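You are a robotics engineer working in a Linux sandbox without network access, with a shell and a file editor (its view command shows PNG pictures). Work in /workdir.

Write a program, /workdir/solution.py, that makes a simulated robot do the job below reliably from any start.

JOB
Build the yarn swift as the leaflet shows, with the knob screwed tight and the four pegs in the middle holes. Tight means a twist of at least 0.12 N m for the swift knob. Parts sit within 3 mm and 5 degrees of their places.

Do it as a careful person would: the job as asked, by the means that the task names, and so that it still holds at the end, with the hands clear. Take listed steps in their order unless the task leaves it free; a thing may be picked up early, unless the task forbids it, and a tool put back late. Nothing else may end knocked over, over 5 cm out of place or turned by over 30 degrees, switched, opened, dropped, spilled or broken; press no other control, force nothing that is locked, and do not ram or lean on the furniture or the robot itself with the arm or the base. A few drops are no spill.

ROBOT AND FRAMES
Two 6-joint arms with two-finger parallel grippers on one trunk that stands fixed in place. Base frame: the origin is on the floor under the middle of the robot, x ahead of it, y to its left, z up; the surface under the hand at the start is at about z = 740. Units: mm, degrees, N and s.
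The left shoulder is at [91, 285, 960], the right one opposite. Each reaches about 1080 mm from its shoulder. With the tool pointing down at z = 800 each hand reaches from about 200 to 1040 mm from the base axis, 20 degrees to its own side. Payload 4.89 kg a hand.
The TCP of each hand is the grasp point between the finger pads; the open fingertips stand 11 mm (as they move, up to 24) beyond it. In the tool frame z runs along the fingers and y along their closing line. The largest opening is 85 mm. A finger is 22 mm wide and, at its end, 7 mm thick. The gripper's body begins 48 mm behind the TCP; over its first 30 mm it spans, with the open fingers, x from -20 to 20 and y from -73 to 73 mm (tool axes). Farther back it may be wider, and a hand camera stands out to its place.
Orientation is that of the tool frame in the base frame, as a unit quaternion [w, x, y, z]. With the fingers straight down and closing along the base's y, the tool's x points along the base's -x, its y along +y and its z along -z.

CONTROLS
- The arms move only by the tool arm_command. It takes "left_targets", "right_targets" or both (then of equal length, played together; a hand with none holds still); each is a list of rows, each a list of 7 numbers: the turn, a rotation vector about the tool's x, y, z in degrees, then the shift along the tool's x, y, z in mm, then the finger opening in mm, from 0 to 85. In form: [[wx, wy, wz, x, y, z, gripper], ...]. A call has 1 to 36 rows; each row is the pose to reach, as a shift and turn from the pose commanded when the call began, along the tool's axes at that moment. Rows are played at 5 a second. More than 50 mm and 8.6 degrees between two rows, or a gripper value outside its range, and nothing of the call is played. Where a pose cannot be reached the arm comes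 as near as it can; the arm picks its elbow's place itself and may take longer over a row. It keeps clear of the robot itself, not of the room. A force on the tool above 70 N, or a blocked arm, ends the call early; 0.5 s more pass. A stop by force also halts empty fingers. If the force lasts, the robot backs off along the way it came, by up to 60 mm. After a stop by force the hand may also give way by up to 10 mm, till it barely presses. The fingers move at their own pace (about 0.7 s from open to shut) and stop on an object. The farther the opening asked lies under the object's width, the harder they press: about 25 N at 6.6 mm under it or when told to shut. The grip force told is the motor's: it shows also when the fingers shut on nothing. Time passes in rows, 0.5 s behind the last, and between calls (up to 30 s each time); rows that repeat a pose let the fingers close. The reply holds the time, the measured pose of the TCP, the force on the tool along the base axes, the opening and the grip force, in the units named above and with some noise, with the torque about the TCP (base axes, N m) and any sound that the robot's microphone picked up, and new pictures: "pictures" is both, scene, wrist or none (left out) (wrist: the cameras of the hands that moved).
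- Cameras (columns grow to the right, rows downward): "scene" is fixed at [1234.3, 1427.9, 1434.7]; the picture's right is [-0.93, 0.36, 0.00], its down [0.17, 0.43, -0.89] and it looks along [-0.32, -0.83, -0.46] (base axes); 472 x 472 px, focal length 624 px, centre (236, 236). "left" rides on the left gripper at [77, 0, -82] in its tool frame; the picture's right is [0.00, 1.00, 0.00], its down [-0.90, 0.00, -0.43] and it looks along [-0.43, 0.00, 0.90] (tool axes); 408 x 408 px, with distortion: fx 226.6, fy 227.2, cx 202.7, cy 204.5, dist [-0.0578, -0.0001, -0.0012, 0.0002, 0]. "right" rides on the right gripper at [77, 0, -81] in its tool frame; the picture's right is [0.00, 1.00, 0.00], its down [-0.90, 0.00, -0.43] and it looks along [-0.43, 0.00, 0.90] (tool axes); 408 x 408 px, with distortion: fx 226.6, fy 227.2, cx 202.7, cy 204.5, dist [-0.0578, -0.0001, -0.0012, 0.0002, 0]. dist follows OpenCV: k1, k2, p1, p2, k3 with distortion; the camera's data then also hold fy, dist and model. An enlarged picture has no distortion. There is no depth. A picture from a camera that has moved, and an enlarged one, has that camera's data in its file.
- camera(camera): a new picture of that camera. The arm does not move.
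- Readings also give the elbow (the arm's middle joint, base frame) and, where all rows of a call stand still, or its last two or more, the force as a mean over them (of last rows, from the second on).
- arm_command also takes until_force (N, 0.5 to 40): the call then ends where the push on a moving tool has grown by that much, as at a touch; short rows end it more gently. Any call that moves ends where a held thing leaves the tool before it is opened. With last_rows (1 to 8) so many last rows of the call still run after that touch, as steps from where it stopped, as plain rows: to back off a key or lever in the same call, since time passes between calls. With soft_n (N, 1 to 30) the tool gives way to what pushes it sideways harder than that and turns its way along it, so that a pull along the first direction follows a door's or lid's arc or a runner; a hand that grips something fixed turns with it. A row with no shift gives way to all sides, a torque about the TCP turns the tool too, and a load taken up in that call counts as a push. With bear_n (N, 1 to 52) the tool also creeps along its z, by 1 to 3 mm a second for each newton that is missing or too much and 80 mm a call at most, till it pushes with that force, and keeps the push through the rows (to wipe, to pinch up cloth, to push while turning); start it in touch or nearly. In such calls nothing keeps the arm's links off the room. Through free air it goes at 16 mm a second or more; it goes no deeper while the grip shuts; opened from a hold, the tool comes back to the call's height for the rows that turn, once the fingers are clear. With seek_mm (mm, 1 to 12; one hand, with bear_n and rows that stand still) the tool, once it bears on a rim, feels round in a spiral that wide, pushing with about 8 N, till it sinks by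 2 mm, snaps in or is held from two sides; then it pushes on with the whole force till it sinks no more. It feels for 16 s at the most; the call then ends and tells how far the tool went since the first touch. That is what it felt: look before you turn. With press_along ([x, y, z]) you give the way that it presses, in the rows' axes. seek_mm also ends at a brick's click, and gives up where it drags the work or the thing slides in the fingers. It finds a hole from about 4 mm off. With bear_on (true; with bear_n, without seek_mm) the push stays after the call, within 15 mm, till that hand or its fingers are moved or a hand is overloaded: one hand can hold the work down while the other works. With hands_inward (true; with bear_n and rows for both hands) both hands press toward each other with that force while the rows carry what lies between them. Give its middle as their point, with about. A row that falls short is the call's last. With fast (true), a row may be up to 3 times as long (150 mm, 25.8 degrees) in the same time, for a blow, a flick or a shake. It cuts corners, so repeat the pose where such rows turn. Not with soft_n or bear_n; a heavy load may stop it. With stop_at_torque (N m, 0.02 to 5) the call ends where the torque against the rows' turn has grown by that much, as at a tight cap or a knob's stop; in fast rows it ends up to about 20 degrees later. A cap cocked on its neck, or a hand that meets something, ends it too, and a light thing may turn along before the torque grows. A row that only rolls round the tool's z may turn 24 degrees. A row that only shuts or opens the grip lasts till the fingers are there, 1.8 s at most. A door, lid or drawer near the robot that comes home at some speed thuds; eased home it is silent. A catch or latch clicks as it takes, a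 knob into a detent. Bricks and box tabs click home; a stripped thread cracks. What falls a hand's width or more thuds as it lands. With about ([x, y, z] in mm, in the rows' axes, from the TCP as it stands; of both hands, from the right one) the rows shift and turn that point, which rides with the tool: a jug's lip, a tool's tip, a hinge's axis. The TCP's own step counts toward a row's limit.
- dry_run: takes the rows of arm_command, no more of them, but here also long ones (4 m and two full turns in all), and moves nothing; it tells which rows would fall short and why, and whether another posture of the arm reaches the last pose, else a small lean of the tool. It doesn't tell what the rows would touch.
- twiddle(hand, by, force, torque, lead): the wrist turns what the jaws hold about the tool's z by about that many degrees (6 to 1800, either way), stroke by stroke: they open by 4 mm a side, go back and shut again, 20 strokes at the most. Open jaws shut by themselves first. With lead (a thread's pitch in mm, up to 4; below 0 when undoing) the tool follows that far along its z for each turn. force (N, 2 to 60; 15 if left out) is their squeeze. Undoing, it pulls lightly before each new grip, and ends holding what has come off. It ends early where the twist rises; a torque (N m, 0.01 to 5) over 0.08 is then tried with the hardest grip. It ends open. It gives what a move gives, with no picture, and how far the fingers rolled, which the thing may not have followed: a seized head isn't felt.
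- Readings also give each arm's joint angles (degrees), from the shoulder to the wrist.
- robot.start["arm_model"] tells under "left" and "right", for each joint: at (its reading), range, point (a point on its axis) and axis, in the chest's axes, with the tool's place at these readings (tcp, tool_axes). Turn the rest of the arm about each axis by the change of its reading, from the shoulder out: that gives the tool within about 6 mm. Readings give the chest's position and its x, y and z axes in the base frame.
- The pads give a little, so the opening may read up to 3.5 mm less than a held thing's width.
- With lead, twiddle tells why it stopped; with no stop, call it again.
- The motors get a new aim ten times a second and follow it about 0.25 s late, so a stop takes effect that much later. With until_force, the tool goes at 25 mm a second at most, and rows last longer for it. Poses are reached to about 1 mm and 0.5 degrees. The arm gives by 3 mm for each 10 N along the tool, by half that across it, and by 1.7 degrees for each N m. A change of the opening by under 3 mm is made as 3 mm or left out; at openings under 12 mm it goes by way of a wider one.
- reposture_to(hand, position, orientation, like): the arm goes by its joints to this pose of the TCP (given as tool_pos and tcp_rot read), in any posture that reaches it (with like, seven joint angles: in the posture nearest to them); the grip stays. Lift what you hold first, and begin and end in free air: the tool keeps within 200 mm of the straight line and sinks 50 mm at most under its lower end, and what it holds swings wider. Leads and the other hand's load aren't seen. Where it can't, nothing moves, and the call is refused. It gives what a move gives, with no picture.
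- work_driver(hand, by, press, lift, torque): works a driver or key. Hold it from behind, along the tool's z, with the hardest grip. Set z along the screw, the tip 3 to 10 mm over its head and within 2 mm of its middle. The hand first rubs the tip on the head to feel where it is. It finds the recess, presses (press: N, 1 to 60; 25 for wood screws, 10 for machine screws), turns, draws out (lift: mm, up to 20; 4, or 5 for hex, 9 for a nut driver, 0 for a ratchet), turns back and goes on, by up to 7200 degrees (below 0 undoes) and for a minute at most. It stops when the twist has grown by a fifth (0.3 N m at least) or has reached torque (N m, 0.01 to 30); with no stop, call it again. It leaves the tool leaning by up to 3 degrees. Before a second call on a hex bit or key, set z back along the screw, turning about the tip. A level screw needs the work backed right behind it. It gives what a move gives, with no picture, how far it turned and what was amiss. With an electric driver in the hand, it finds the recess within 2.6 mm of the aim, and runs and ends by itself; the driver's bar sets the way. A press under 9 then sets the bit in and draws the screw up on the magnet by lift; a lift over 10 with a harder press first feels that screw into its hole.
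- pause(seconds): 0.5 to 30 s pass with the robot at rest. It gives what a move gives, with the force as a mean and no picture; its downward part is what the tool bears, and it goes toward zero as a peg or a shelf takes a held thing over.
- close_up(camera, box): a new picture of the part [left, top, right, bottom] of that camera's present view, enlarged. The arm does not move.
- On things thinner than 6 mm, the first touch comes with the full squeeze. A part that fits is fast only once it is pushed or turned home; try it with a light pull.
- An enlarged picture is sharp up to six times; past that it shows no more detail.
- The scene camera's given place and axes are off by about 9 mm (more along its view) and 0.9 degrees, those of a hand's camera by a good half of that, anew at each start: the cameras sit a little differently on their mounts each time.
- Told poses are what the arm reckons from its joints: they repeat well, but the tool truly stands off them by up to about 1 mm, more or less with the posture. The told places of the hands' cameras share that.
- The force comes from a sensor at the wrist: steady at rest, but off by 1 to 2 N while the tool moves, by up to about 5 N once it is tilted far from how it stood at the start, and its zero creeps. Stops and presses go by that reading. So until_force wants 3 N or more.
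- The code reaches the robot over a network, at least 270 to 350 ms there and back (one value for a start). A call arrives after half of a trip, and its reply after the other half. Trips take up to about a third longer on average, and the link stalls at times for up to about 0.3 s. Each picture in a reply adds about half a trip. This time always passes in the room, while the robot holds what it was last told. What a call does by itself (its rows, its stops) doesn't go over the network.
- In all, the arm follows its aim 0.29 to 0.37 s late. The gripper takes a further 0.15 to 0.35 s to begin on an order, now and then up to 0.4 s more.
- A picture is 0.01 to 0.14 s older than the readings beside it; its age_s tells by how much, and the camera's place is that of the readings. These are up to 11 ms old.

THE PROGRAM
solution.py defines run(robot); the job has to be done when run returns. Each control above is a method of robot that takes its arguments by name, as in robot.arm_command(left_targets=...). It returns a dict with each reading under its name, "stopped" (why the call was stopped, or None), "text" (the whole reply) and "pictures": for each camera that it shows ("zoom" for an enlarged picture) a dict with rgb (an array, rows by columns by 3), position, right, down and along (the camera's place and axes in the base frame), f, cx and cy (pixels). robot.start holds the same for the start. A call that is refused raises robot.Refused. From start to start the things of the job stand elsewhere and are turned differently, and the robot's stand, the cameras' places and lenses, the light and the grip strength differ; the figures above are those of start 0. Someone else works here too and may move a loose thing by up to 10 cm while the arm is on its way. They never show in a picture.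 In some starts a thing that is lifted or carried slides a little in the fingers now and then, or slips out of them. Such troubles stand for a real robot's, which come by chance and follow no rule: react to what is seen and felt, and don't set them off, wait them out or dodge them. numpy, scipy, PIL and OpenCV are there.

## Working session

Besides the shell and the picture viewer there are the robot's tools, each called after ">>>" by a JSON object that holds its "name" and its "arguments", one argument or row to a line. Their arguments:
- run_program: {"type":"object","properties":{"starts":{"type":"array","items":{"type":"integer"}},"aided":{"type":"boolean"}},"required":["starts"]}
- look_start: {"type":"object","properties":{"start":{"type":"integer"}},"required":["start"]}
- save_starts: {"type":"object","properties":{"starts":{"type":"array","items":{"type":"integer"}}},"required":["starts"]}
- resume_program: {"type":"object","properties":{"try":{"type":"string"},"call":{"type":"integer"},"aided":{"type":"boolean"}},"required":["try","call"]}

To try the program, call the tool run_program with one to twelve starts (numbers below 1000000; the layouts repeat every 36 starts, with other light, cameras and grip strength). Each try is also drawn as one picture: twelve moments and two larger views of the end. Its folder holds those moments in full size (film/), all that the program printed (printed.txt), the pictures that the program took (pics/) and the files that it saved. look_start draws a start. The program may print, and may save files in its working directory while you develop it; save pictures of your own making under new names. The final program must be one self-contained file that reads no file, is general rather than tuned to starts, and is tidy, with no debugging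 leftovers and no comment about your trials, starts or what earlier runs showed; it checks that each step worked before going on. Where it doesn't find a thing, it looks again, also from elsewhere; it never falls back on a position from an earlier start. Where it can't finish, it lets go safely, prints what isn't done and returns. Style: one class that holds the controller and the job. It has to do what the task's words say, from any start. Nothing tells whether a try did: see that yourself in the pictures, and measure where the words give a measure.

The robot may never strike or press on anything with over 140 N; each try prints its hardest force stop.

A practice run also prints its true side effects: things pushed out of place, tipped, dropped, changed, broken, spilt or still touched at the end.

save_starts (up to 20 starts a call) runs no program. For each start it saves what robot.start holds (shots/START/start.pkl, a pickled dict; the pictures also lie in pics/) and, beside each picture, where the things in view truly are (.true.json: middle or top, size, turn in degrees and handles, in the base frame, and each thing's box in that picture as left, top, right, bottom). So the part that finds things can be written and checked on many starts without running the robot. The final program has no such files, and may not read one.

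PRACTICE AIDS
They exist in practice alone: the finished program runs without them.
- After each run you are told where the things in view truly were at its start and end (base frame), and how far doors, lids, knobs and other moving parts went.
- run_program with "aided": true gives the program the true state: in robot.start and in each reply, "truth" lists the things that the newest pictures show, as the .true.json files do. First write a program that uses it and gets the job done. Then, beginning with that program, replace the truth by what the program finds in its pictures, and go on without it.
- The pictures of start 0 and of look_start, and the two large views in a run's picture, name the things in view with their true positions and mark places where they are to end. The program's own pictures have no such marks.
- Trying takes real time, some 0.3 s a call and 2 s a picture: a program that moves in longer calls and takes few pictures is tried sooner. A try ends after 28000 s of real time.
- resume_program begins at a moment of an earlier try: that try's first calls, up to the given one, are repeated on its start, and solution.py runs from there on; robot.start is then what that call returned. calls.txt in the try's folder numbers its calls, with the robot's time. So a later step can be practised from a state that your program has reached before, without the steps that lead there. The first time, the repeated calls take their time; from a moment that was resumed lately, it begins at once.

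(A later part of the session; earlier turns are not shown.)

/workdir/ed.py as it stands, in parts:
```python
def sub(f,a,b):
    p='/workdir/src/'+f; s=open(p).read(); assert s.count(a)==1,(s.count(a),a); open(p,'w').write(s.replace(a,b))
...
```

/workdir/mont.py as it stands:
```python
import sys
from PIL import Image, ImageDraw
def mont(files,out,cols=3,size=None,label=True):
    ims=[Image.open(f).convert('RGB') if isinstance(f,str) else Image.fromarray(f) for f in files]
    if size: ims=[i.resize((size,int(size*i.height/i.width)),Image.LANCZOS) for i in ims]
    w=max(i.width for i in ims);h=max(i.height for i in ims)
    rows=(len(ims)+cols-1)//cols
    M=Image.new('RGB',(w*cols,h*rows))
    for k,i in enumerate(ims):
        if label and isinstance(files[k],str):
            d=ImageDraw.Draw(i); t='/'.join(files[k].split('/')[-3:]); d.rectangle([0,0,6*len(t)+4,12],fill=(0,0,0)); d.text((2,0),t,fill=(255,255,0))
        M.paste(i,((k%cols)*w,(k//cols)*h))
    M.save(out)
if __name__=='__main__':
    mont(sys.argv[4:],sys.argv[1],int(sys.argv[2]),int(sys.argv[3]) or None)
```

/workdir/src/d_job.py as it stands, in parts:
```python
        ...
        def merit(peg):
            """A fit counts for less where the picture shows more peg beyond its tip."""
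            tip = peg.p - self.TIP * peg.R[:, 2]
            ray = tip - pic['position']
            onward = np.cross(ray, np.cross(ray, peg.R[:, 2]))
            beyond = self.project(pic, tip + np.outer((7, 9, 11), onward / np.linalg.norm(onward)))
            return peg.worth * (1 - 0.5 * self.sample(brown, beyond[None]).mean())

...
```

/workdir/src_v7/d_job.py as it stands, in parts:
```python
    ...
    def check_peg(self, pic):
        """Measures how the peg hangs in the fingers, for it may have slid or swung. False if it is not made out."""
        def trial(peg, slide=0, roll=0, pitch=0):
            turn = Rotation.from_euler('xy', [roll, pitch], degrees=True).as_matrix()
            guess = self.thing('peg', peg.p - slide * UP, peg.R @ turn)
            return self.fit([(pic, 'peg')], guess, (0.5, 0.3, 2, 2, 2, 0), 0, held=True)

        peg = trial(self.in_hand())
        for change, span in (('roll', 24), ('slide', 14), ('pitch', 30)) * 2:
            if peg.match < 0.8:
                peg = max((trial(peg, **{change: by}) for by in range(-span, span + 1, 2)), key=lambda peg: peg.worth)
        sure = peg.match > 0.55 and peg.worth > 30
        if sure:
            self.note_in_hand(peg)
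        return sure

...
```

```bash
cd /workdir && grep -n "merit" -n src/d_job.py && sed -n "$(grep -n 'def check_peg' src/d_job.py | cut -d: -f1),+60p" src/d_job.py
```

```text
1071:        def merit(peg):
1081:            if peg.match < 0.8 or merit(peg) < 0.7 * peg.worth:
1082:                peg = max((trial(peg, **{change: by}) for by in range(-span, span + 1, 2)), key=merit)
    def check_peg(self, pic):
        """Measures how the peg hangs in the fingers, for it may have slid or swung. False if it is not made out."""
        brown = self.dark_wood(pic)

        def trial(peg, slide=0, roll=0, pitch=0):
            turn = Rotation.from_euler('xy', [roll, pitch], degrees=True).as_matrix()
            guess = self.thing('peg', peg.p - slide * UP, peg.R @ turn)
            return self.fit([(pic, 'peg')], guess, (0.5, 0.3, 2, 2, 2, 0), 0, held=True)

        def merit(peg):
            """A fit counts for less where the picture shows more peg beyond its tip."""
            tip = peg.p - self.TIP * peg.R[:, 2]
            ray = tip - pic['position']
            onward = np.cross(ray, np.cross(ray, peg.R[:, 2]))
            beyond = self.project(pic, tip + np.outer((7, 9, 11), onward / np.linalg.norm(onward)))
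            return peg.worth * (1 - 0.5 * self.sample(brown, beyond[None]).mean())

        peg = trial(self.in_hand())
        for change, span in (('roll', 24), ('slide', 14), ('pitch', 30)) * 2:
            if peg.match < 0.8 or merit(peg) < 0.7 * peg.worth:
                peg = max((trial(peg, **{change: by}) for by in range(-span, span + 1, 2)), key=merit)
        sure = peg.match > 0.55 and peg.worth > 30
        if sure:
            self.note_in_hand(peg)
        return sure

    def aim_peg(self, hole):
        """Measures the peg's tip and the hole in one close-up from just over it. Returns the hand's yaw."""
        for _ in range(4):
            ball = self.hole(*hole) + self.SHOULDER * UP
            offers = [(0, *self.carrying(ball, yaw)) for yaw in range(0, 360, 10)]
            choice = self.best_pose(offers, 33, self.obstacles(), 45)
            if not choice:
                self.put_back()
                raise RuntimeError('the hand cannot get over the peg hole')
            p, attitude = choice
            self.travel(p + 42 * UP + 4 * self.heading(attitude[0]), attitude)
            pic = self.look()
            if not self.check_peg(pic) or self.tilt(self.in_hand()) > 3:
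                continue
            arm = max(self.fit_built_arms(pic), key=lambda arm: arm.pieces + 2 * (arm.kind == hole[0]))
            if arm.pieces >= 2:
                self.note_arm(arm)
                close = self.enlarge(pic, self.hole(*hole) + 12 * UP, 52)
                peg = self.fit([(pic, 'peg'), (close, 'peg')], self.in_hand(), (0, 0, 2, 2, 3, 0), 5, held=True)
                arm = self.fit([(close, 'arm')], self.built[hole[0]], (1, 1, 0.3, 0, 0, 0.7), 5)
                if peg.match > 0.5 and arm.pieces:
                    self.note_in_hand(peg)
                    self.note_arm(arm)
                    return attitude[0]
            self.find_swift()
        raise RuntimeError('the peg and its hole cannot be made out')

    def lower_peg(self, point, yaw):
        """Lowers the peg's tip at a point of the arm's top till it touches. Returns how far it has gone in."""
        over = point + (self.TIP + 9) * UP
        if self.in_hand().p[2] < over[2]:
            self.lift(over[2] - self.in_hand().p[2], pace=4)
        self.settle(*self.carrying(over, yaw))
        if not self.lift(-44, pace=2, until_force=4):
            raise RuntimeError('the peg has missed the arm')
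```

```bash
cd /workdir && cat t70.py && cat mk.sh && ls
```

```text
from off import *
import glob
old={}; exec(open('tmp/final_old.py').read(),old)
for r in sorted(glob.glob('runs/047_*')+glob.glob('runs/061_*')+glob.glob('runs/052_*')):
    b,d=dev(r[5:]); L=open(r+'/dev.txt').read().split('\n'); out=[]; fresh=False
    for l in L:
        if 'take<take<' in l: fresh=True
        if 'check_peg' in l and fresh:
            fresh=False; pid=int(l.split()[2]); pic=d['pics'][pid]
            g=[f for f in d['fits'] if f['who']=='trial' and f['views'][0][0]==pid][0]['thing']
            res=[]
            for fn in (old['SwiftBuilder'].check_peg,SwiftBuilder.check_peg):
                got=[]; b.in_hand=lambda:g; b.note_in_hand=got.append; fn(b,pic)
                res.append('%.0f/%.0f'%((got[0].p-g.p)[2],np.linalg.norm(Rotation.from_matrix(g.R.T@got[0].R).as_rotvec(degrees=True)[:2])) if got else 'NO')
            out.append((res[0] if res[0]==res[1] else '>'.join(res)).replace('-0','0'))
    print(r[5:],' '.join(out))
#!/bin/bash
# mk.sh [final | 'python dict']
cd /workdir; cat src/a_head.py src/b_sight.py src/c_move.py src/d_job.py src/e_run.py > final.py
if [ "$1" = final ]; then cp final.py solution.py; else python3 - "${1:-dict()}" <<'P'
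import sys,pickle
cfg=eval(sys.argv[1])
if 'resume' in cfg:
    run,t=cfg['resume']; d=pickle.load(open(f'runs/{run}/dev.pkl','rb')); s=min(d['snaps'],key=lambda s:abs(s['t']-t))
    print('snap',s['step'],s['again'],s['t'],[l for l in open(f'runs/{run}/calls.txt') if abs(float(l.split()[1])-s['t'])<0.06],s['call'])
    cfg['resume']=pickle.dumps(dict(step=s['step'],again=s['again'],state=s['state'],shoulder=d['shoulder'])).hex()
open('solution.py','w').write(open('final.py').read()+open('src/z_dev.py').read().replace('__CFG__',repr(cfg)))
P
fi
python3 -m py_compile solution.py && wc -l final.py
__pycache__
ctx.sh
e1.py
e2.py
e3.py
e4.py
e5.py
e6.py
e7.py
e8.py
ed.py
eng.py
exp.py
final.py
kin.py
lg.sh
lib0.py
lib1.py
mk.sh
mont.py
off.py
p1.py
p10.py
p11.py
p12.py
p13.py
p14.py
p2.py
p3.py
p4.py
p5.py
p6.py
p7.py
p8.py
p9.py
pics
runs
shots
solution.py
src
src_v1
src_v2
src_v3
src_v4
src_v5
src_v6
src_v7
start0
t1.py
t10.py
t11.py
t12.py
t13.py
t14.py
t15.py
t16.py
t17.py
t18.py
t19.py
t2.py
t20.py
t21.py
t22.py
t23.py
t24.py
t25.py
t26.py
t27.py
t28.py
t29.py
t3.py
t30.py
t31.py
t32.py
t33.py
t34.py
t35.py
t36.py
t37.py
t38.py
t39.py
t4.py
t40.py
t41.py
t42.py
t43.py
t44.py
t45.py
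t46.py
t47.py
t48.py
t49.py
t5.py
t50.py
t51.py
t52.py
t53.py
t6.py
t60.py
t61.py
t62.py
t63.py
t64.py
t65.py
t66.py
t67.py
t68.py
t69.py
t7.py
t70.py
t8.py
t9.py
tmp
unused.py
v.py
vis0.py
```

```bash
cd /workdir && export OMP_NUM_THREADS=1 OPENBLAS_NUM_THREADS=1 && python3 - <<'P'
from ed import *
sub('d_job.py',"if peg.match < 0.8 or merit(peg) < 0.7 * peg.worth:","if peg.match < 0.8:")
P
./mk.sh final && timeout 560 python3 t70.py
```

```text
2202 final.py
047_start84 0/0 -1/4 0/0 0/1
047_start85 0/0 0/1 0/0 0/1
047_start86 -1/1 0/0 -1/1 -1/1
047_start87 0/0 0/0 0/0 0/1
047_start88 0/1 0/0 0/1 0/0
047_start89 0/2 -1/11>-1/1 -1/0 -1/1
047_start90 0/1 0/0 2/4 0/0
047_start91 -1/3 0/0 0/0 0/1
052_start115 3/2 0/1 -1/1 0/3
052_start116 0/0 -1/1 0/0 -2/2
052_start117 4/4 0/1 0/1 -1/1
052_start118 0/0 0/1 -1/1 0/1
052_start119 0/1 -1/1 0/1 0/0
052_start120 -1/1 0/1 0/1
052_start121 0/0 -2/1 0/1 -2/0
052_start122 9/3>0/2 0/1 -2/0 0/1
061_start127 0/1 0/1 -1/3 0/1
061_start156 0/1 0/0 0/1 0/1
061_start157 0/1 0/0 0/1 0/1
061_start158 -1/0 -1/1 -1/1 -1/1
061_start159 0/0 0/1>-1/4 -1/1 -1/1
061_start160 0/7>-1/1 0/0 0/0 -1/0>-1/1
061_start161 0/1 0/0 0/0 -1/1
061_start162 0/1 0/1 -1/3>-1/0 -1/1
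061_start163 0/0 -1/0 -1/0 0/1
061_start180 0/0 -1/13>-1/1 -1/1 0/1
```

```bash
cd /workdir && rm -rf src_v8 && cp -r src src_v8 && python3 unused.py; awk 'length>120' final.py | wc -l; ./mk.sh
```

```text
['SwiftBuilder'] ['run']
dups set()
unused method __init__
undefined set()
stored only set()
0
2202 final.py
```

>>> {"name": "run_program", "arguments": {
  "starts": [181,182,183,184,185,186,187,188,189,190]
}}

```text
start 181: the program ran to its end; ended at 811 s after 321 calls; force stops 0; side effects: none; picture: runs/062_start181/film.png
truly, at the start (base frame, mm): swift base middle [869.0, 260.0, 780.0], turned -145.0 degrees; nylon bush middle [565.0, 165.0, 767.0], turned -131.0 degrees; swift arm middle [1114.0, 479.0, 758.0], turned -49.0 degrees; swift arm middle [1062.0, 435.0, 758.0], turned -49.0 degrees; brass collar middle [522.0, 115.0, 764.0], turned -131.0 degrees; swift peg middle [623.0, 124.0, 810.0], turned -131.0 degrees; swift peg middle [626.0, 60.0, 810.0], turned -131.0 degrees; swift peg middle [562.0, 54.0, 810.0], turned -131.0 degrees; swift peg middle [566.0, -10.0, 810.0], turned -131.0 degrees; swift knob middle [482.0, 70.0, 771.0], turned -131.0 degrees; swift peg board middle [566.0, 82.0, 750.0], turned -131.0 degrees; yarn swift leaflet middle [981.0, -10.0, 873.0], turned -146.0 degrees
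truly, at the end (base frame, mm): swift base middle [864.0, 261.0, 780.0], turned -159.0 degrees; nylon bush middle [864.0, 260.0, 779.0], turned -152.0 degrees; swift arm middle [864.0, 261.0, 795.0], turned -36.0 degrees; swift arm middle [865.0, 261.0, 795.0], turned -127.0 degrees; brass collar middle [864.0, 261.0, 808.0], turned -170.0 degrees; swift peg middle [973.0, 181.0, 853.0], turned 138.0 degrees; swift peg middle [945.0, 369.0, 853.0], turned -173.0 degrees; swift peg middle [784.0, 152.0, 854.0], turned -133.0 degrees; swift peg middle [755.0, 341.0, 854.0], turned -132.0 degrees; swift knob middle [864.0, 261.0, 825.0], turned 99.0 degrees; swift peg board middle [566.0, 82.0, 750.0], turned -131.0 degrees
The swift is built.

start 182: the program ran to its end; ended at 814 s after 321 calls; force stops 0; side effects: none; picture: runs/062_start182/film.png
truly, at the start (base frame, mm): swift base middle [868.0, 371.0, 780.0], turned -169.0 degrees; nylon bush middle [577.0, 217.0, 767.0], turned -137.0 degrees; swift arm middle [1060.0, 554.0, 758.0], turned -61.0 degrees; swift arm middle [1001.0, 522.0, 758.0], turned -61.0 degrees; brass collar middle [529.0, 172.0, 764.0], turned -137.0 degrees; swift peg middle [630.0, 171.0, 810.0], turned -137.0 degrees; swift peg middle [628.0, 107.0, 810.0], turned -137.0 degrees; swift peg middle [564.0, 108.0, 810.0], turned -137.0 degrees; swift peg middle [561.0, 44.0, 810.0], turned -137.0 degrees; swift knob middle [486.0, 131.0, 771.0], turned -137.0 degrees; swift peg board middle [570.0, 135.0, 750.0], turned -137.0 degrees
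truly, at the end (base frame, mm): swift base middle [864.0, 370.0, 780.0], turned 175.0 degrees; nylon bush middle [864.0, 370.0, 779.0], turned -159.0 degrees; swift arm middle [864.0, 370.0, 795.0], turned -65.0 degrees; swift arm middle [864.0, 370.0, 795.0], turned 25.0 degrees; brass collar middle [864.0, 370.0, 808.0], turned -105.0 degrees; swift peg middle [987.0, 427.0, 853.0], turned 152.0 degrees; swift peg middle [921.0, 248.0, 853.0], turned -167.0 degrees; swift peg middle [807.0, 492.0, 853.0], turned -135.0 degrees; swift peg middle [742.0, 313.0, 854.0], turned -135.0 degrees; swift knob middle [864.0, 370.0, 825.0], turned -5.0 degrees; swift peg board middle [570.0, 135.0, 750.0], turned -137.0 degrees
The swift is built.

start 183: the program ran to its end; ended at 856 s after 357 calls; force stops 0; side effects: none; picture: runs/062_start183/film.png
truly, at the start (base frame, mm): swift base middle [840.0, 234.0, 780.0], turned -113.0 degrees; nylon bush middle [623.0, 170.0, 767.0], turned -148.0 degrees; swift arm middle [1113.0, 487.0, 758.0], turned -53.0 degrees; swift arm middle [1059.0, 446.0, 758.0], turned -53.0 degrees; brass collar middle [567.0, 135.0, 764.0], turned -148.0 degrees; swift peg middle [666.0, 115.0, 810.0], turned -148.0 degrees; swift peg middle [651.0, 52.0, 810.0], turned -148.0 degrees; swift peg middle [588.0, 65.0, 810.0], turned -148.0 degrees; swift peg middle [573.0, 3.0, 810.0], turned -148.0 degrees; swift knob middle [516.0, 103.0, 771.0], turned -148.0 degrees; swift peg board middle [599.0, 90.0, 750.0], turned -148.0 degrees
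truly, at the end (base frame, mm): swift base middle [840.0, 235.0, 780.0], turned -121.0 degrees; nylon bush middle [840.0, 234.0, 779.0], turned -161.0 degrees; swift arm middle [840.0, 235.0, 795.0], turned -75.0 degrees; swift arm middle [840.0, 235.0, 795.0], turned 15.0 degrees; brass collar middle [840.0, 235.0, 808.0], turned -112.0 degrees; swift peg middle [970.0, 270.0, 854.0], turned 156.0 degrees; swift peg middle [876.0, 104.0, 853.0], turned -176.0 degrees; swift peg middle [804.0, 365.0, 853.0], turned -145.0 degrees; swift peg middle [710.0, 199.0, 854.0], turned -148.0 degrees; swift knob middle [840.0, 235.0, 825.0], turned 87.0 degrees; swift peg board middle [600.0, 91.0, 750.0], turned -148.0 degrees
bush on the spindle: the fingers missed the bush
The swift is built.

start 184: the program ran to its end; ended at 789 s after 319 calls; force stops 0; side effects: none; picture: runs/062_start184/film.png
truly, at the start (base frame, mm): swift base middle [833.0, 256.0, 780.0], turned -124.0 degrees; nylon bush middle [581.0, 199.0, 767.0], turned -145.0 degrees; swift arm middle [1109.0, 540.0, 758.0], turned -36.0 degrees; swift arm middle [1069.0, 485.0, 758.0], turned -36.0 degrees; brass collar middle [527.0, 161.0, 764.0], turned -145.0 degrees; swift peg middle [627.0, 146.0, 810.0], turned -145.0 degrees; swift peg middle [616.0, 82.0, 810.0], turned -145.0 degrees; swift peg middle [552.0, 93.0, 810.0], turned -145.0 degrees; swift peg middle [541.0, 29.0, 810.0], turned -145.0 degrees; swift knob middle [478.0, 126.0, 771.0], turned -145.0 degrees; swift peg board middle [562.0, 118.0, 750.0], turned -145.0 degrees
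truly, at the end (base frame, mm): swift base middle [828.0, 257.0, 780.0], turned -131.0 degrees; nylon bush middle [829.0, 257.0, 779.0], turned -147.0 degrees; swift arm middle [829.0, 257.0, 795.0], turned -39.0 degrees; swift arm middle [829.0, 257.0, 795.0], turned -129.0 degrees; brass collar middle [828.0, 257.0, 808.0], turned -174.0 degrees; swift peg middle [933.0, 171.0, 853.0], turned 127.0 degrees; swift peg middle [914.0, 362.0, 853.0], turned -141.0 degrees; swift peg middle [743.0, 152.0, 853.0], turned -143.0 degrees; swift peg middle [724.0, 343.0, 853.0], turned -144.0 degrees; swift knob middle [828.0, 257.0, 825.0], turned 129.0 degrees; swift peg board middle [562.0, 118.0, 750.0], turned -145.0 degrees
The swift is built.

start 185: the program ran to its end; ended at 919 s after 380 calls; force stops 0; side effects: none; picture: runs/062_start185/film.png
truly, at the start (base frame, mm): swift base middle [909.0, 347.0, 780.0], turned -142.0 degrees; nylon bush middle [613.0, 223.0, 767.0], turned -137.0 degrees; swift arm middle [1095.0, 545.0, 758.0], turned -42.0 degrees; swift arm middle [1049.0, 495.0, 758.0], turned -42.0 degrees; brass collar middle [565.0, 178.0, 764.0], turned -137.0 degrees; swift peg middle [666.0, 177.0, 810.0], turned -137.0 degrees; swift peg middle [663.0, 113.0, 810.0], turned -137.0 degrees; swift peg middle [599.0, 114.0, 810.0], turned -137.0 degrees; swift peg middle [596.0, 50.0, 810.0], turned -137.0 degrees; swift knob middle [521.0, 137.0, 771.0], turned -137.0 degrees; swift peg board middle [605.0, 141.0, 750.0], turned -137.0 degrees
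truly, at the end (base frame, mm): swift base middle [908.0, 347.0, 780.0], turned -157.0 degrees; nylon bush middle [908.0, 347.0, 779.0], turned -156.0 degrees; swift arm middle [908.0, 347.0, 795.0], turned -32.0 degrees; swift arm middle [908.0, 347.0, 795.0], turned 58.0 degrees; brass collar middle [908.0, 347.0, 808.0], turned -168.0 degrees; swift peg middle [1023.0, 276.0, 853.0], turned 123.0 degrees; swift peg middle [979.0, 462.0, 854.0], turned 161.0 degrees; swift peg middle [837.0, 232.0, 853.0], turned -135.0 degrees; swift peg middle [793.0, 417.0, 854.0], turned -136.0 degrees; swift knob middle [908.0, 347.0, 825.0], turned 120.0 degrees; swift peg board middle [605.0, 141.0, 750.0], turned -137.0 degrees
lower arm on the spindle: the upper arm has left the fingers
peg 4 in a middle hole: the peg does not go into its hole
The swift is built.

start 186: the program ran to its end; ended at 937 s after 389 calls; force stops 0; side effects: none; picture: runs/062_start186/film.png
truly, at the start (base frame, mm): swift base middle [899.0, 272.0, 780.0], turned -104.0 degrees; nylon bush middle [557.0, 155.0, 767.0], turned -131.0 degrees; swift arm middle [1074.0, 489.0, 758.0], turned -54.0 degrees; swift arm middle [1018.0, 449.0, 758.0], turned -54.0 degrees; brass collar middle [514.0, 106.0, 764.0], turned -131.0 degrees; swift peg middle [615.0, 115.0, 810.0], turned -131.0 degrees; swift peg middle [618.0, 50.0, 810.0], turned -131.0 degrees; swift peg middle [554.0, 45.0, 810.0], turned -131.0 degrees; swift peg middle [557.0, -19.0, 810.0], turned -131.0 degrees; swift knob middle [474.0, 61.0, 771.0], turned -131.0 degrees; swift peg board middle [558.0, 73.0, 750.0], turned -131.0 degrees
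truly, at the end (base frame, mm): swift base middle [918.0, 306.0, 780.0], turned -119.0 degrees; nylon bush middle [917.0, 306.0, 779.0], turned -148.0 degrees; swift arm middle [918.0, 305.0, 795.0], turned -33.0 degrees; swift arm middle [918.0, 306.0, 795.0], turned 57.0 degrees; brass collar middle [918.0, 306.0, 808.0], turned -167.0 degrees; swift peg middle [805.0, 379.0, 854.0], turned -131.0 degrees; swift peg middle [1031.0, 232.0, 854.0], turned 138.0 degrees; swift peg middle [992.0, 418.0, 853.0], turned 167.0 degrees; swift peg middle [844.0, 193.0, 853.0], turned -132.0 degrees; swift knob middle [918.0, 306.0, 825.0], turned 122.0 degrees; swift peg board middle [558.0, 73.0, 750.0], turned -131.0 degrees
lower arm on the spindle: the upper arm has left the fingers
upper arm crosswise: the upper arm has left the fingers
The swift is built.

start 187: the program ran to its end; ended at 728 s after 286 calls; force stops 0; side effects: none; picture: runs/062_start187/film.png
truly, at the start (base frame, mm): swift base middle [830.0, 288.0, 780.0], turned -133.0 degrees; nylon bush middle [653.0, 166.0, 767.0], turned -168.0 degrees; swift arm middle [1059.0, 493.0, 758.0], turned -54.0 degrees; swift arm middle [1004.0, 453.0, 758.0], turned -54.0 degrees; brass collar middle [589.0, 153.0, 764.0], turned -168.0 degrees; swift peg middle [675.0, 99.0, 810.0], turned -168.0 degrees; swift peg middle [639.0, 46.0, 810.0], turned -168.0 degrees; swift peg middle [585.0, 80.0, 810.0], turned -168.0 degrees; swift peg middle [549.0, 27.0, 810.0], turned -168.0 degrees; swift knob middle [530.0, 140.0, 771.0], turned -168.0 degrees; swift peg board middle [604.0, 100.0, 750.0], turned -168.0 degrees
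truly, at the end (base frame, mm): swift base middle [830.0, 288.0, 780.0], turned -142.0 degrees; nylon bush middle [831.0, 288.0, 779.0], turned 178.0 degrees; swift arm middle [830.0, 288.0, 795.0], turned -62.0 degrees; swift arm middle [830.0, 288.0, 795.0], turned 28.0 degrees; brass collar middle [830.0, 288.0, 808.0], turned -169.0 degrees; swift peg middle [949.0, 352.0, 854.0], turned 152.0 degrees; swift peg middle [894.0, 169.0, 853.0], turned -168.0 degrees; swift peg middle [767.0, 407.0, 853.0], turned -168.0 degrees; swift peg middle [711.0, 224.0, 853.0], turned -168.0 degrees; swift knob middle [830.0, 288.0, 825.0], turned 101.0 degrees; swift peg board middle [604.0, 100.0, 750.0], turned -168.0 degrees
The swift is built.

start 188: the program ran to its end; ended at 783 s after 326 calls; force stops 0; side effects: none; picture: runs/062_start188/film.png
truly, at the start (base frame, mm): swift base middle [821.0, 339.0, 780.0], turned -116.0 degrees; nylon bush middle [539.0, 280.0, 767.0], turned -146.0 degrees; swift arm middle [1055.0, 600.0, 758.0], turned -57.0 degrees; swift arm middle [998.0, 564.0, 758.0], turned -57.0 degrees; brass collar middle [485.0, 243.0, 764.0], turned -146.0 degrees; swift peg middle [584.0, 226.0, 810.0], turned -146.0 degrees; swift peg middle [571.0, 163.0, 810.0], turned -146.0 degrees; swift peg middle [508.0, 174.0, 810.0], turned -146.0 degrees; swift peg middle [495.0, 111.0, 810.0], turned -146.0 degrees; swift knob middle [435.0, 210.0, 771.0], turned -146.0 degrees; swift peg board middle [519.0, 200.0, 750.0], turned -146.0 degrees
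truly, at the end (base frame, mm): swift base middle [821.0, 339.0, 780.0], turned -131.0 degrees; nylon bush middle [821.0, 339.0, 779.0], turned -155.0 degrees; swift arm middle [821.0, 339.0, 795.0], turned -75.0 degrees; swift arm middle [821.0, 339.0, 795.0], turned 14.0 degrees; brass collar middle [821.0, 339.0, 808.0], turned -112.0 degrees; swift peg middle [952.0, 372.0, 854.0], turned 160.0 degrees; swift peg middle [855.0, 208.0, 853.0], turned -146.0 degrees; swift peg middle [786.0, 469.0, 853.0], turned -146.0 degrees; swift peg middle [689.0, 306.0, 854.0], turned -147.0 degrees; swift knob middle [821.0, 339.0, 825.0], turned 86.0 degrees; swift peg board middle [519.0, 200.0, 750.0], turned -146.0 degrees
The swift is built.

start 189: the program ran to its end; ended at 789 s after 327 calls; force stops 0; side effects: none; picture: runs/062_start189/film.png
truly, at the start (base frame, mm): swift base middle [814.0, 444.0, 780.0], turned -143.0 degrees; nylon bush middle [513.0, 290.0, 767.0], turned -139.0 degrees; swift arm middle [1019.0, 611.0, 758.0], turned -59.0 degrees; swift arm middle [961.0, 575.0, 758.0], turned -59.0 degrees; brass collar middle [463.0, 248.0, 764.0], turned -139.0 degrees; swift peg middle [564.0, 242.0, 810.0], turned -139.0 degrees; swift peg middle [558.0, 178.0, 810.0], turned -139.0 degrees; swift peg middle [494.0, 182.0, 810.0], turned -139.0 degrees; swift peg middle [489.0, 118.0, 810.0], turned -139.0 degrees; swift knob middle [418.0, 209.0, 771.0], turned -139.0 degrees; swift peg board middle [502.0, 208.0, 750.0], turned -139.0 degrees
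truly, at the end (base frame, mm): 
upper arm crosswise: the upper arm is no longer where it was
upper arm crosswise: the upper arm is no longer where it was
upper arm crosswise: the upper arm is no longer where it was
upper arm crosswise: the upper arm is no longer where it was
upper arm crosswise: the upper arm is no longer where it was
upper arm crosswise: the upper arm is no longer where it was
upper arm crosswise: the upper arm is no longer where it was
upper arm crosswise: the upper arm is no longer where it was
not done: upper arm crosswise; collar on the spindle; knob screwed tight; peg 1 in a middle hole; peg 2 in a middle hole; peg 3 in a middle hole; peg 4 in a middle hole

start 190: the program ran to its end; ended at 784 s after 318 calls; force stops 0; side effects: none; picture: runs/062_start190/film.png
truly, at the start (base frame, mm): swift base middle [809.0, 308.0, 780.0], turned -120.0 degrees; nylon bush middle [552.0, 204.0, 767.0], turned -155.0 degrees; swift arm middle [1062.0, 546.0, 758.0], turned -64.0 degrees; swift arm middle [1001.0, 516.0, 758.0], turned -64.0 degrees; brass collar middle [492.0, 176.0, 764.0], turned -155.0 degrees; swift peg middle [588.0, 143.0, 810.0], turned -155.0 degrees; swift peg middle [565.0, 83.0, 810.0], turned -155.0 degrees; swift peg middle [504.0, 104.0, 810.0], turned -155.0 degrees; swift peg middle [482.0, 44.0, 810.0], turned -155.0 degrees; swift knob middle [438.0, 150.0, 771.0], turned -155.0 degrees; swift peg board middle [519.0, 128.0, 750.0], turned -155.0 degrees
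truly, at the end (base frame, mm): swift base middle [809.0, 308.0, 780.0], turned -125.0 degrees; nylon bush middle [809.0, 308.0, 779.0], turned -160.0 degrees; swift arm middle [809.0, 308.0, 795.0], turned -68.0 degrees; swift arm middle [809.0, 308.0, 795.0], turned 22.0 degrees; brass collar middle [809.0, 308.0, 808.0], turned -114.0 degrees; swift peg middle [934.0, 359.0, 853.0], turned -169.0 degrees; swift peg middle [860.0, 183.0, 853.0], turned -154.0 degrees; swift peg middle [759.0, 433.0, 853.0], turned -154.0 degrees; swift peg middle [684.0, 257.0, 854.0], turned -153.0 degrees; swift knob middle [809.0, 308.0, 825.0], turned 99.0 degrees; swift peg board middle [519.0, 128.0, 750.0], turned -155.0 degrees
The swift is built.
```

View /workdir/runs/062_start189/film.png

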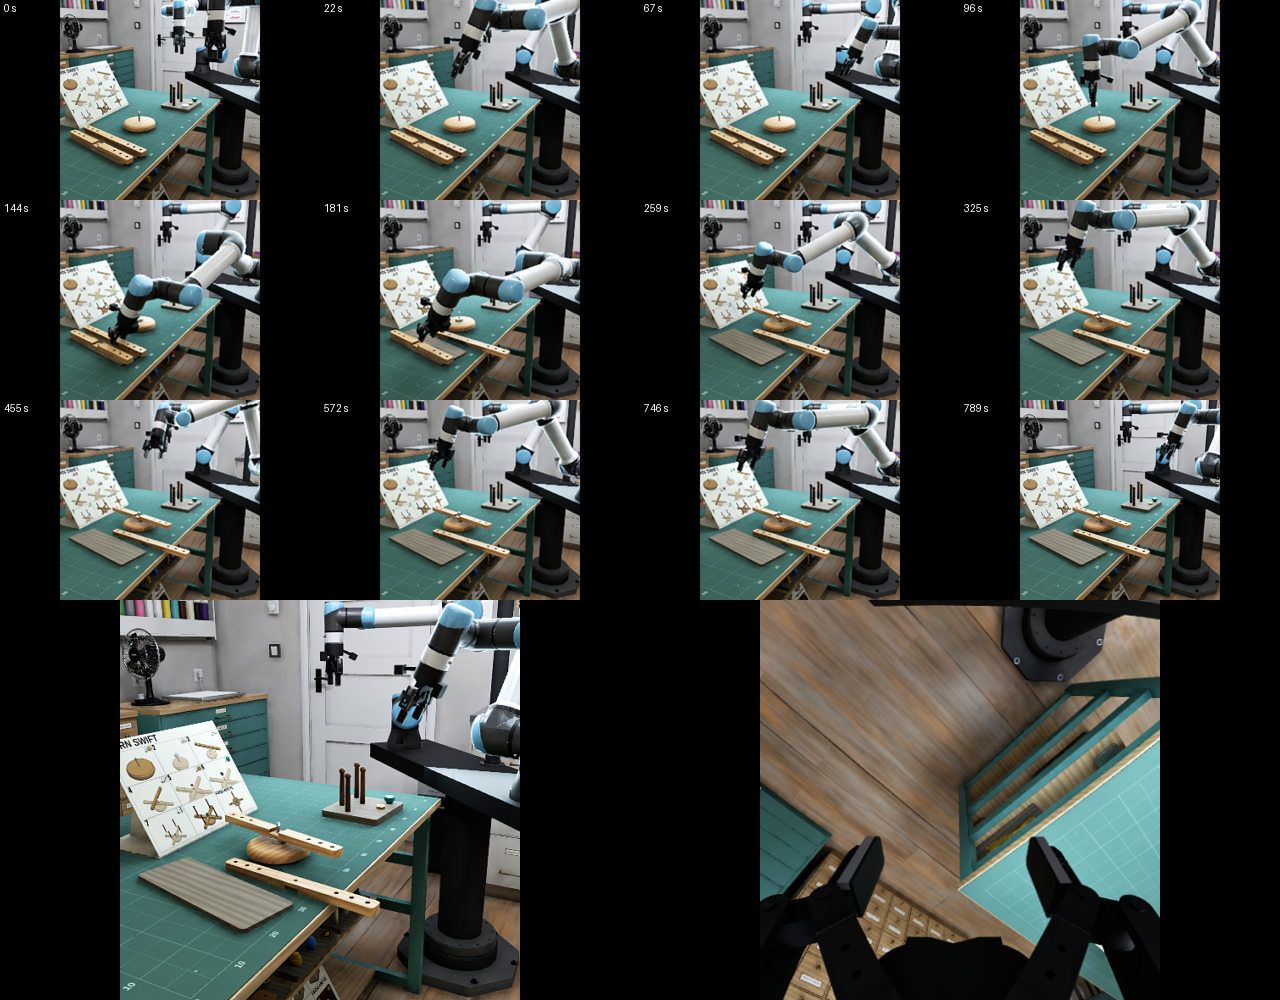

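```bash
cd /workdir && cat lg.sh ctx.sh off.py && wc -l runs/062_start189/dev.txt && grep -n "no longer" runs/062_start189/dev.txt | head
```

```text
#!/bin/bash
# lg.sh run from to
awk -v a=${2:-0} -v b=${3:-99999} '$1>=a && $1<=b' runs/$1/dev.txt | sed -e 's/  */ /g' -e "s/{'until_force': \([0-9]*\)}/uf\1/" -e 's/, /,/g' | cut -c1-${W:-200}
#!/bin/bash
# ctx.sh run pattern before after [nth]
grep -h -m${5:-1} -B$3 -A$4 "$2" runs/$1/dev.txt | sed -e 's/  */ /g' -e "s/{'until_force': \([0-9]*\)}/uf\1/" -e 's/, /,/g' -e 's/<st\b//' -e 's/<attempt//g' | cut -c1-${W:-180}
"""offline harness: a builder without robot"""
import pickle,json,sys
exec(open('final.py').read())
from mont import mont
def mk(s=0):
    st=pickle.load(open(f'shots/{s}/start.pkl','rb'))
    return SwiftBuilder(Record(start=st))
def things(s):
    out={}
    for c in('scene','left','right'):
        for t in json.load(open(f'shots/{s}/pics/000_{c}.true.json'))['things']:
            out[(t['name'],tuple(t['centre']))]=t
    return list(out.values())
def dev(run):
    d=pickle.load(open(f'runs/{run}/dev.pkl','rb')); b=mk(); b.mount=d['mount']; b.table=d['table']
    for p in d['pics']:
        p['rgb']=cv2.imdecode(p['rgb'],1); p['smooth']=cv2.GaussianBlur(p['rgb'].astype(np.float32),(0,0),0.8)
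    return b,d
def draw(b,pic,kind,t,im=None,held=False,k=1,col=(255,0,255)):
    im=cv2.resize(pic['rgb'],None,fx=k,fy=k,interpolation=cv2.INTER_CUBIC) if im is None else im
    for _,uv,_ in b.outline(pic,kind,t.p,t.R,held=held):
        for u,v in ((uv+.5)*k-.5).round().astype(int):
            if 0<=v<im.shape[0] and 0<=u<im.shape[1]: im[v,u]=col
    return im
def fitpic(b,d,i):
    f=d['fits'][i]; b.mount=f['mount']; out=[]
    for pid,kind in f['views']:
        p=d['pics'][pid]; im=draw(b,p,kind,f['thing'],held=f['kw'].get('held',False),col=(0,255,255))
        im=draw(b,p,kind,f['res'],im,held=f['kw'].get('held',False))
        cv2.putText(im,f"#{i} p{pid} {kind} {f['match']:.2f}",(3,14),0,0.5,(255,255,0),1); out.append(im)
    return out
264 runs/062_start189/dev.txt
109: 258.6 !!!!! RuntimeError('the upper arm is no longer where it was')
136: 353.6 !!!!! RuntimeError('the upper arm is no longer where it was')
151: 398.7 !!!!! RuntimeError('the upper arm is no longer where it was')
178: 495.5 !!!!! RuntimeError('the upper arm is no longer where it was')
192: 539.4 !!!!! RuntimeError('the upper arm is no longer where it was')
220: 636.1 !!!!! RuntimeError('the upper arm is no longer where it was')
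234: 679.8 !!!!! RuntimeError('the upper arm is no longer where it was')
260: 775.1 !!!!! RuntimeError('the upper arm is no longer where it was')
```

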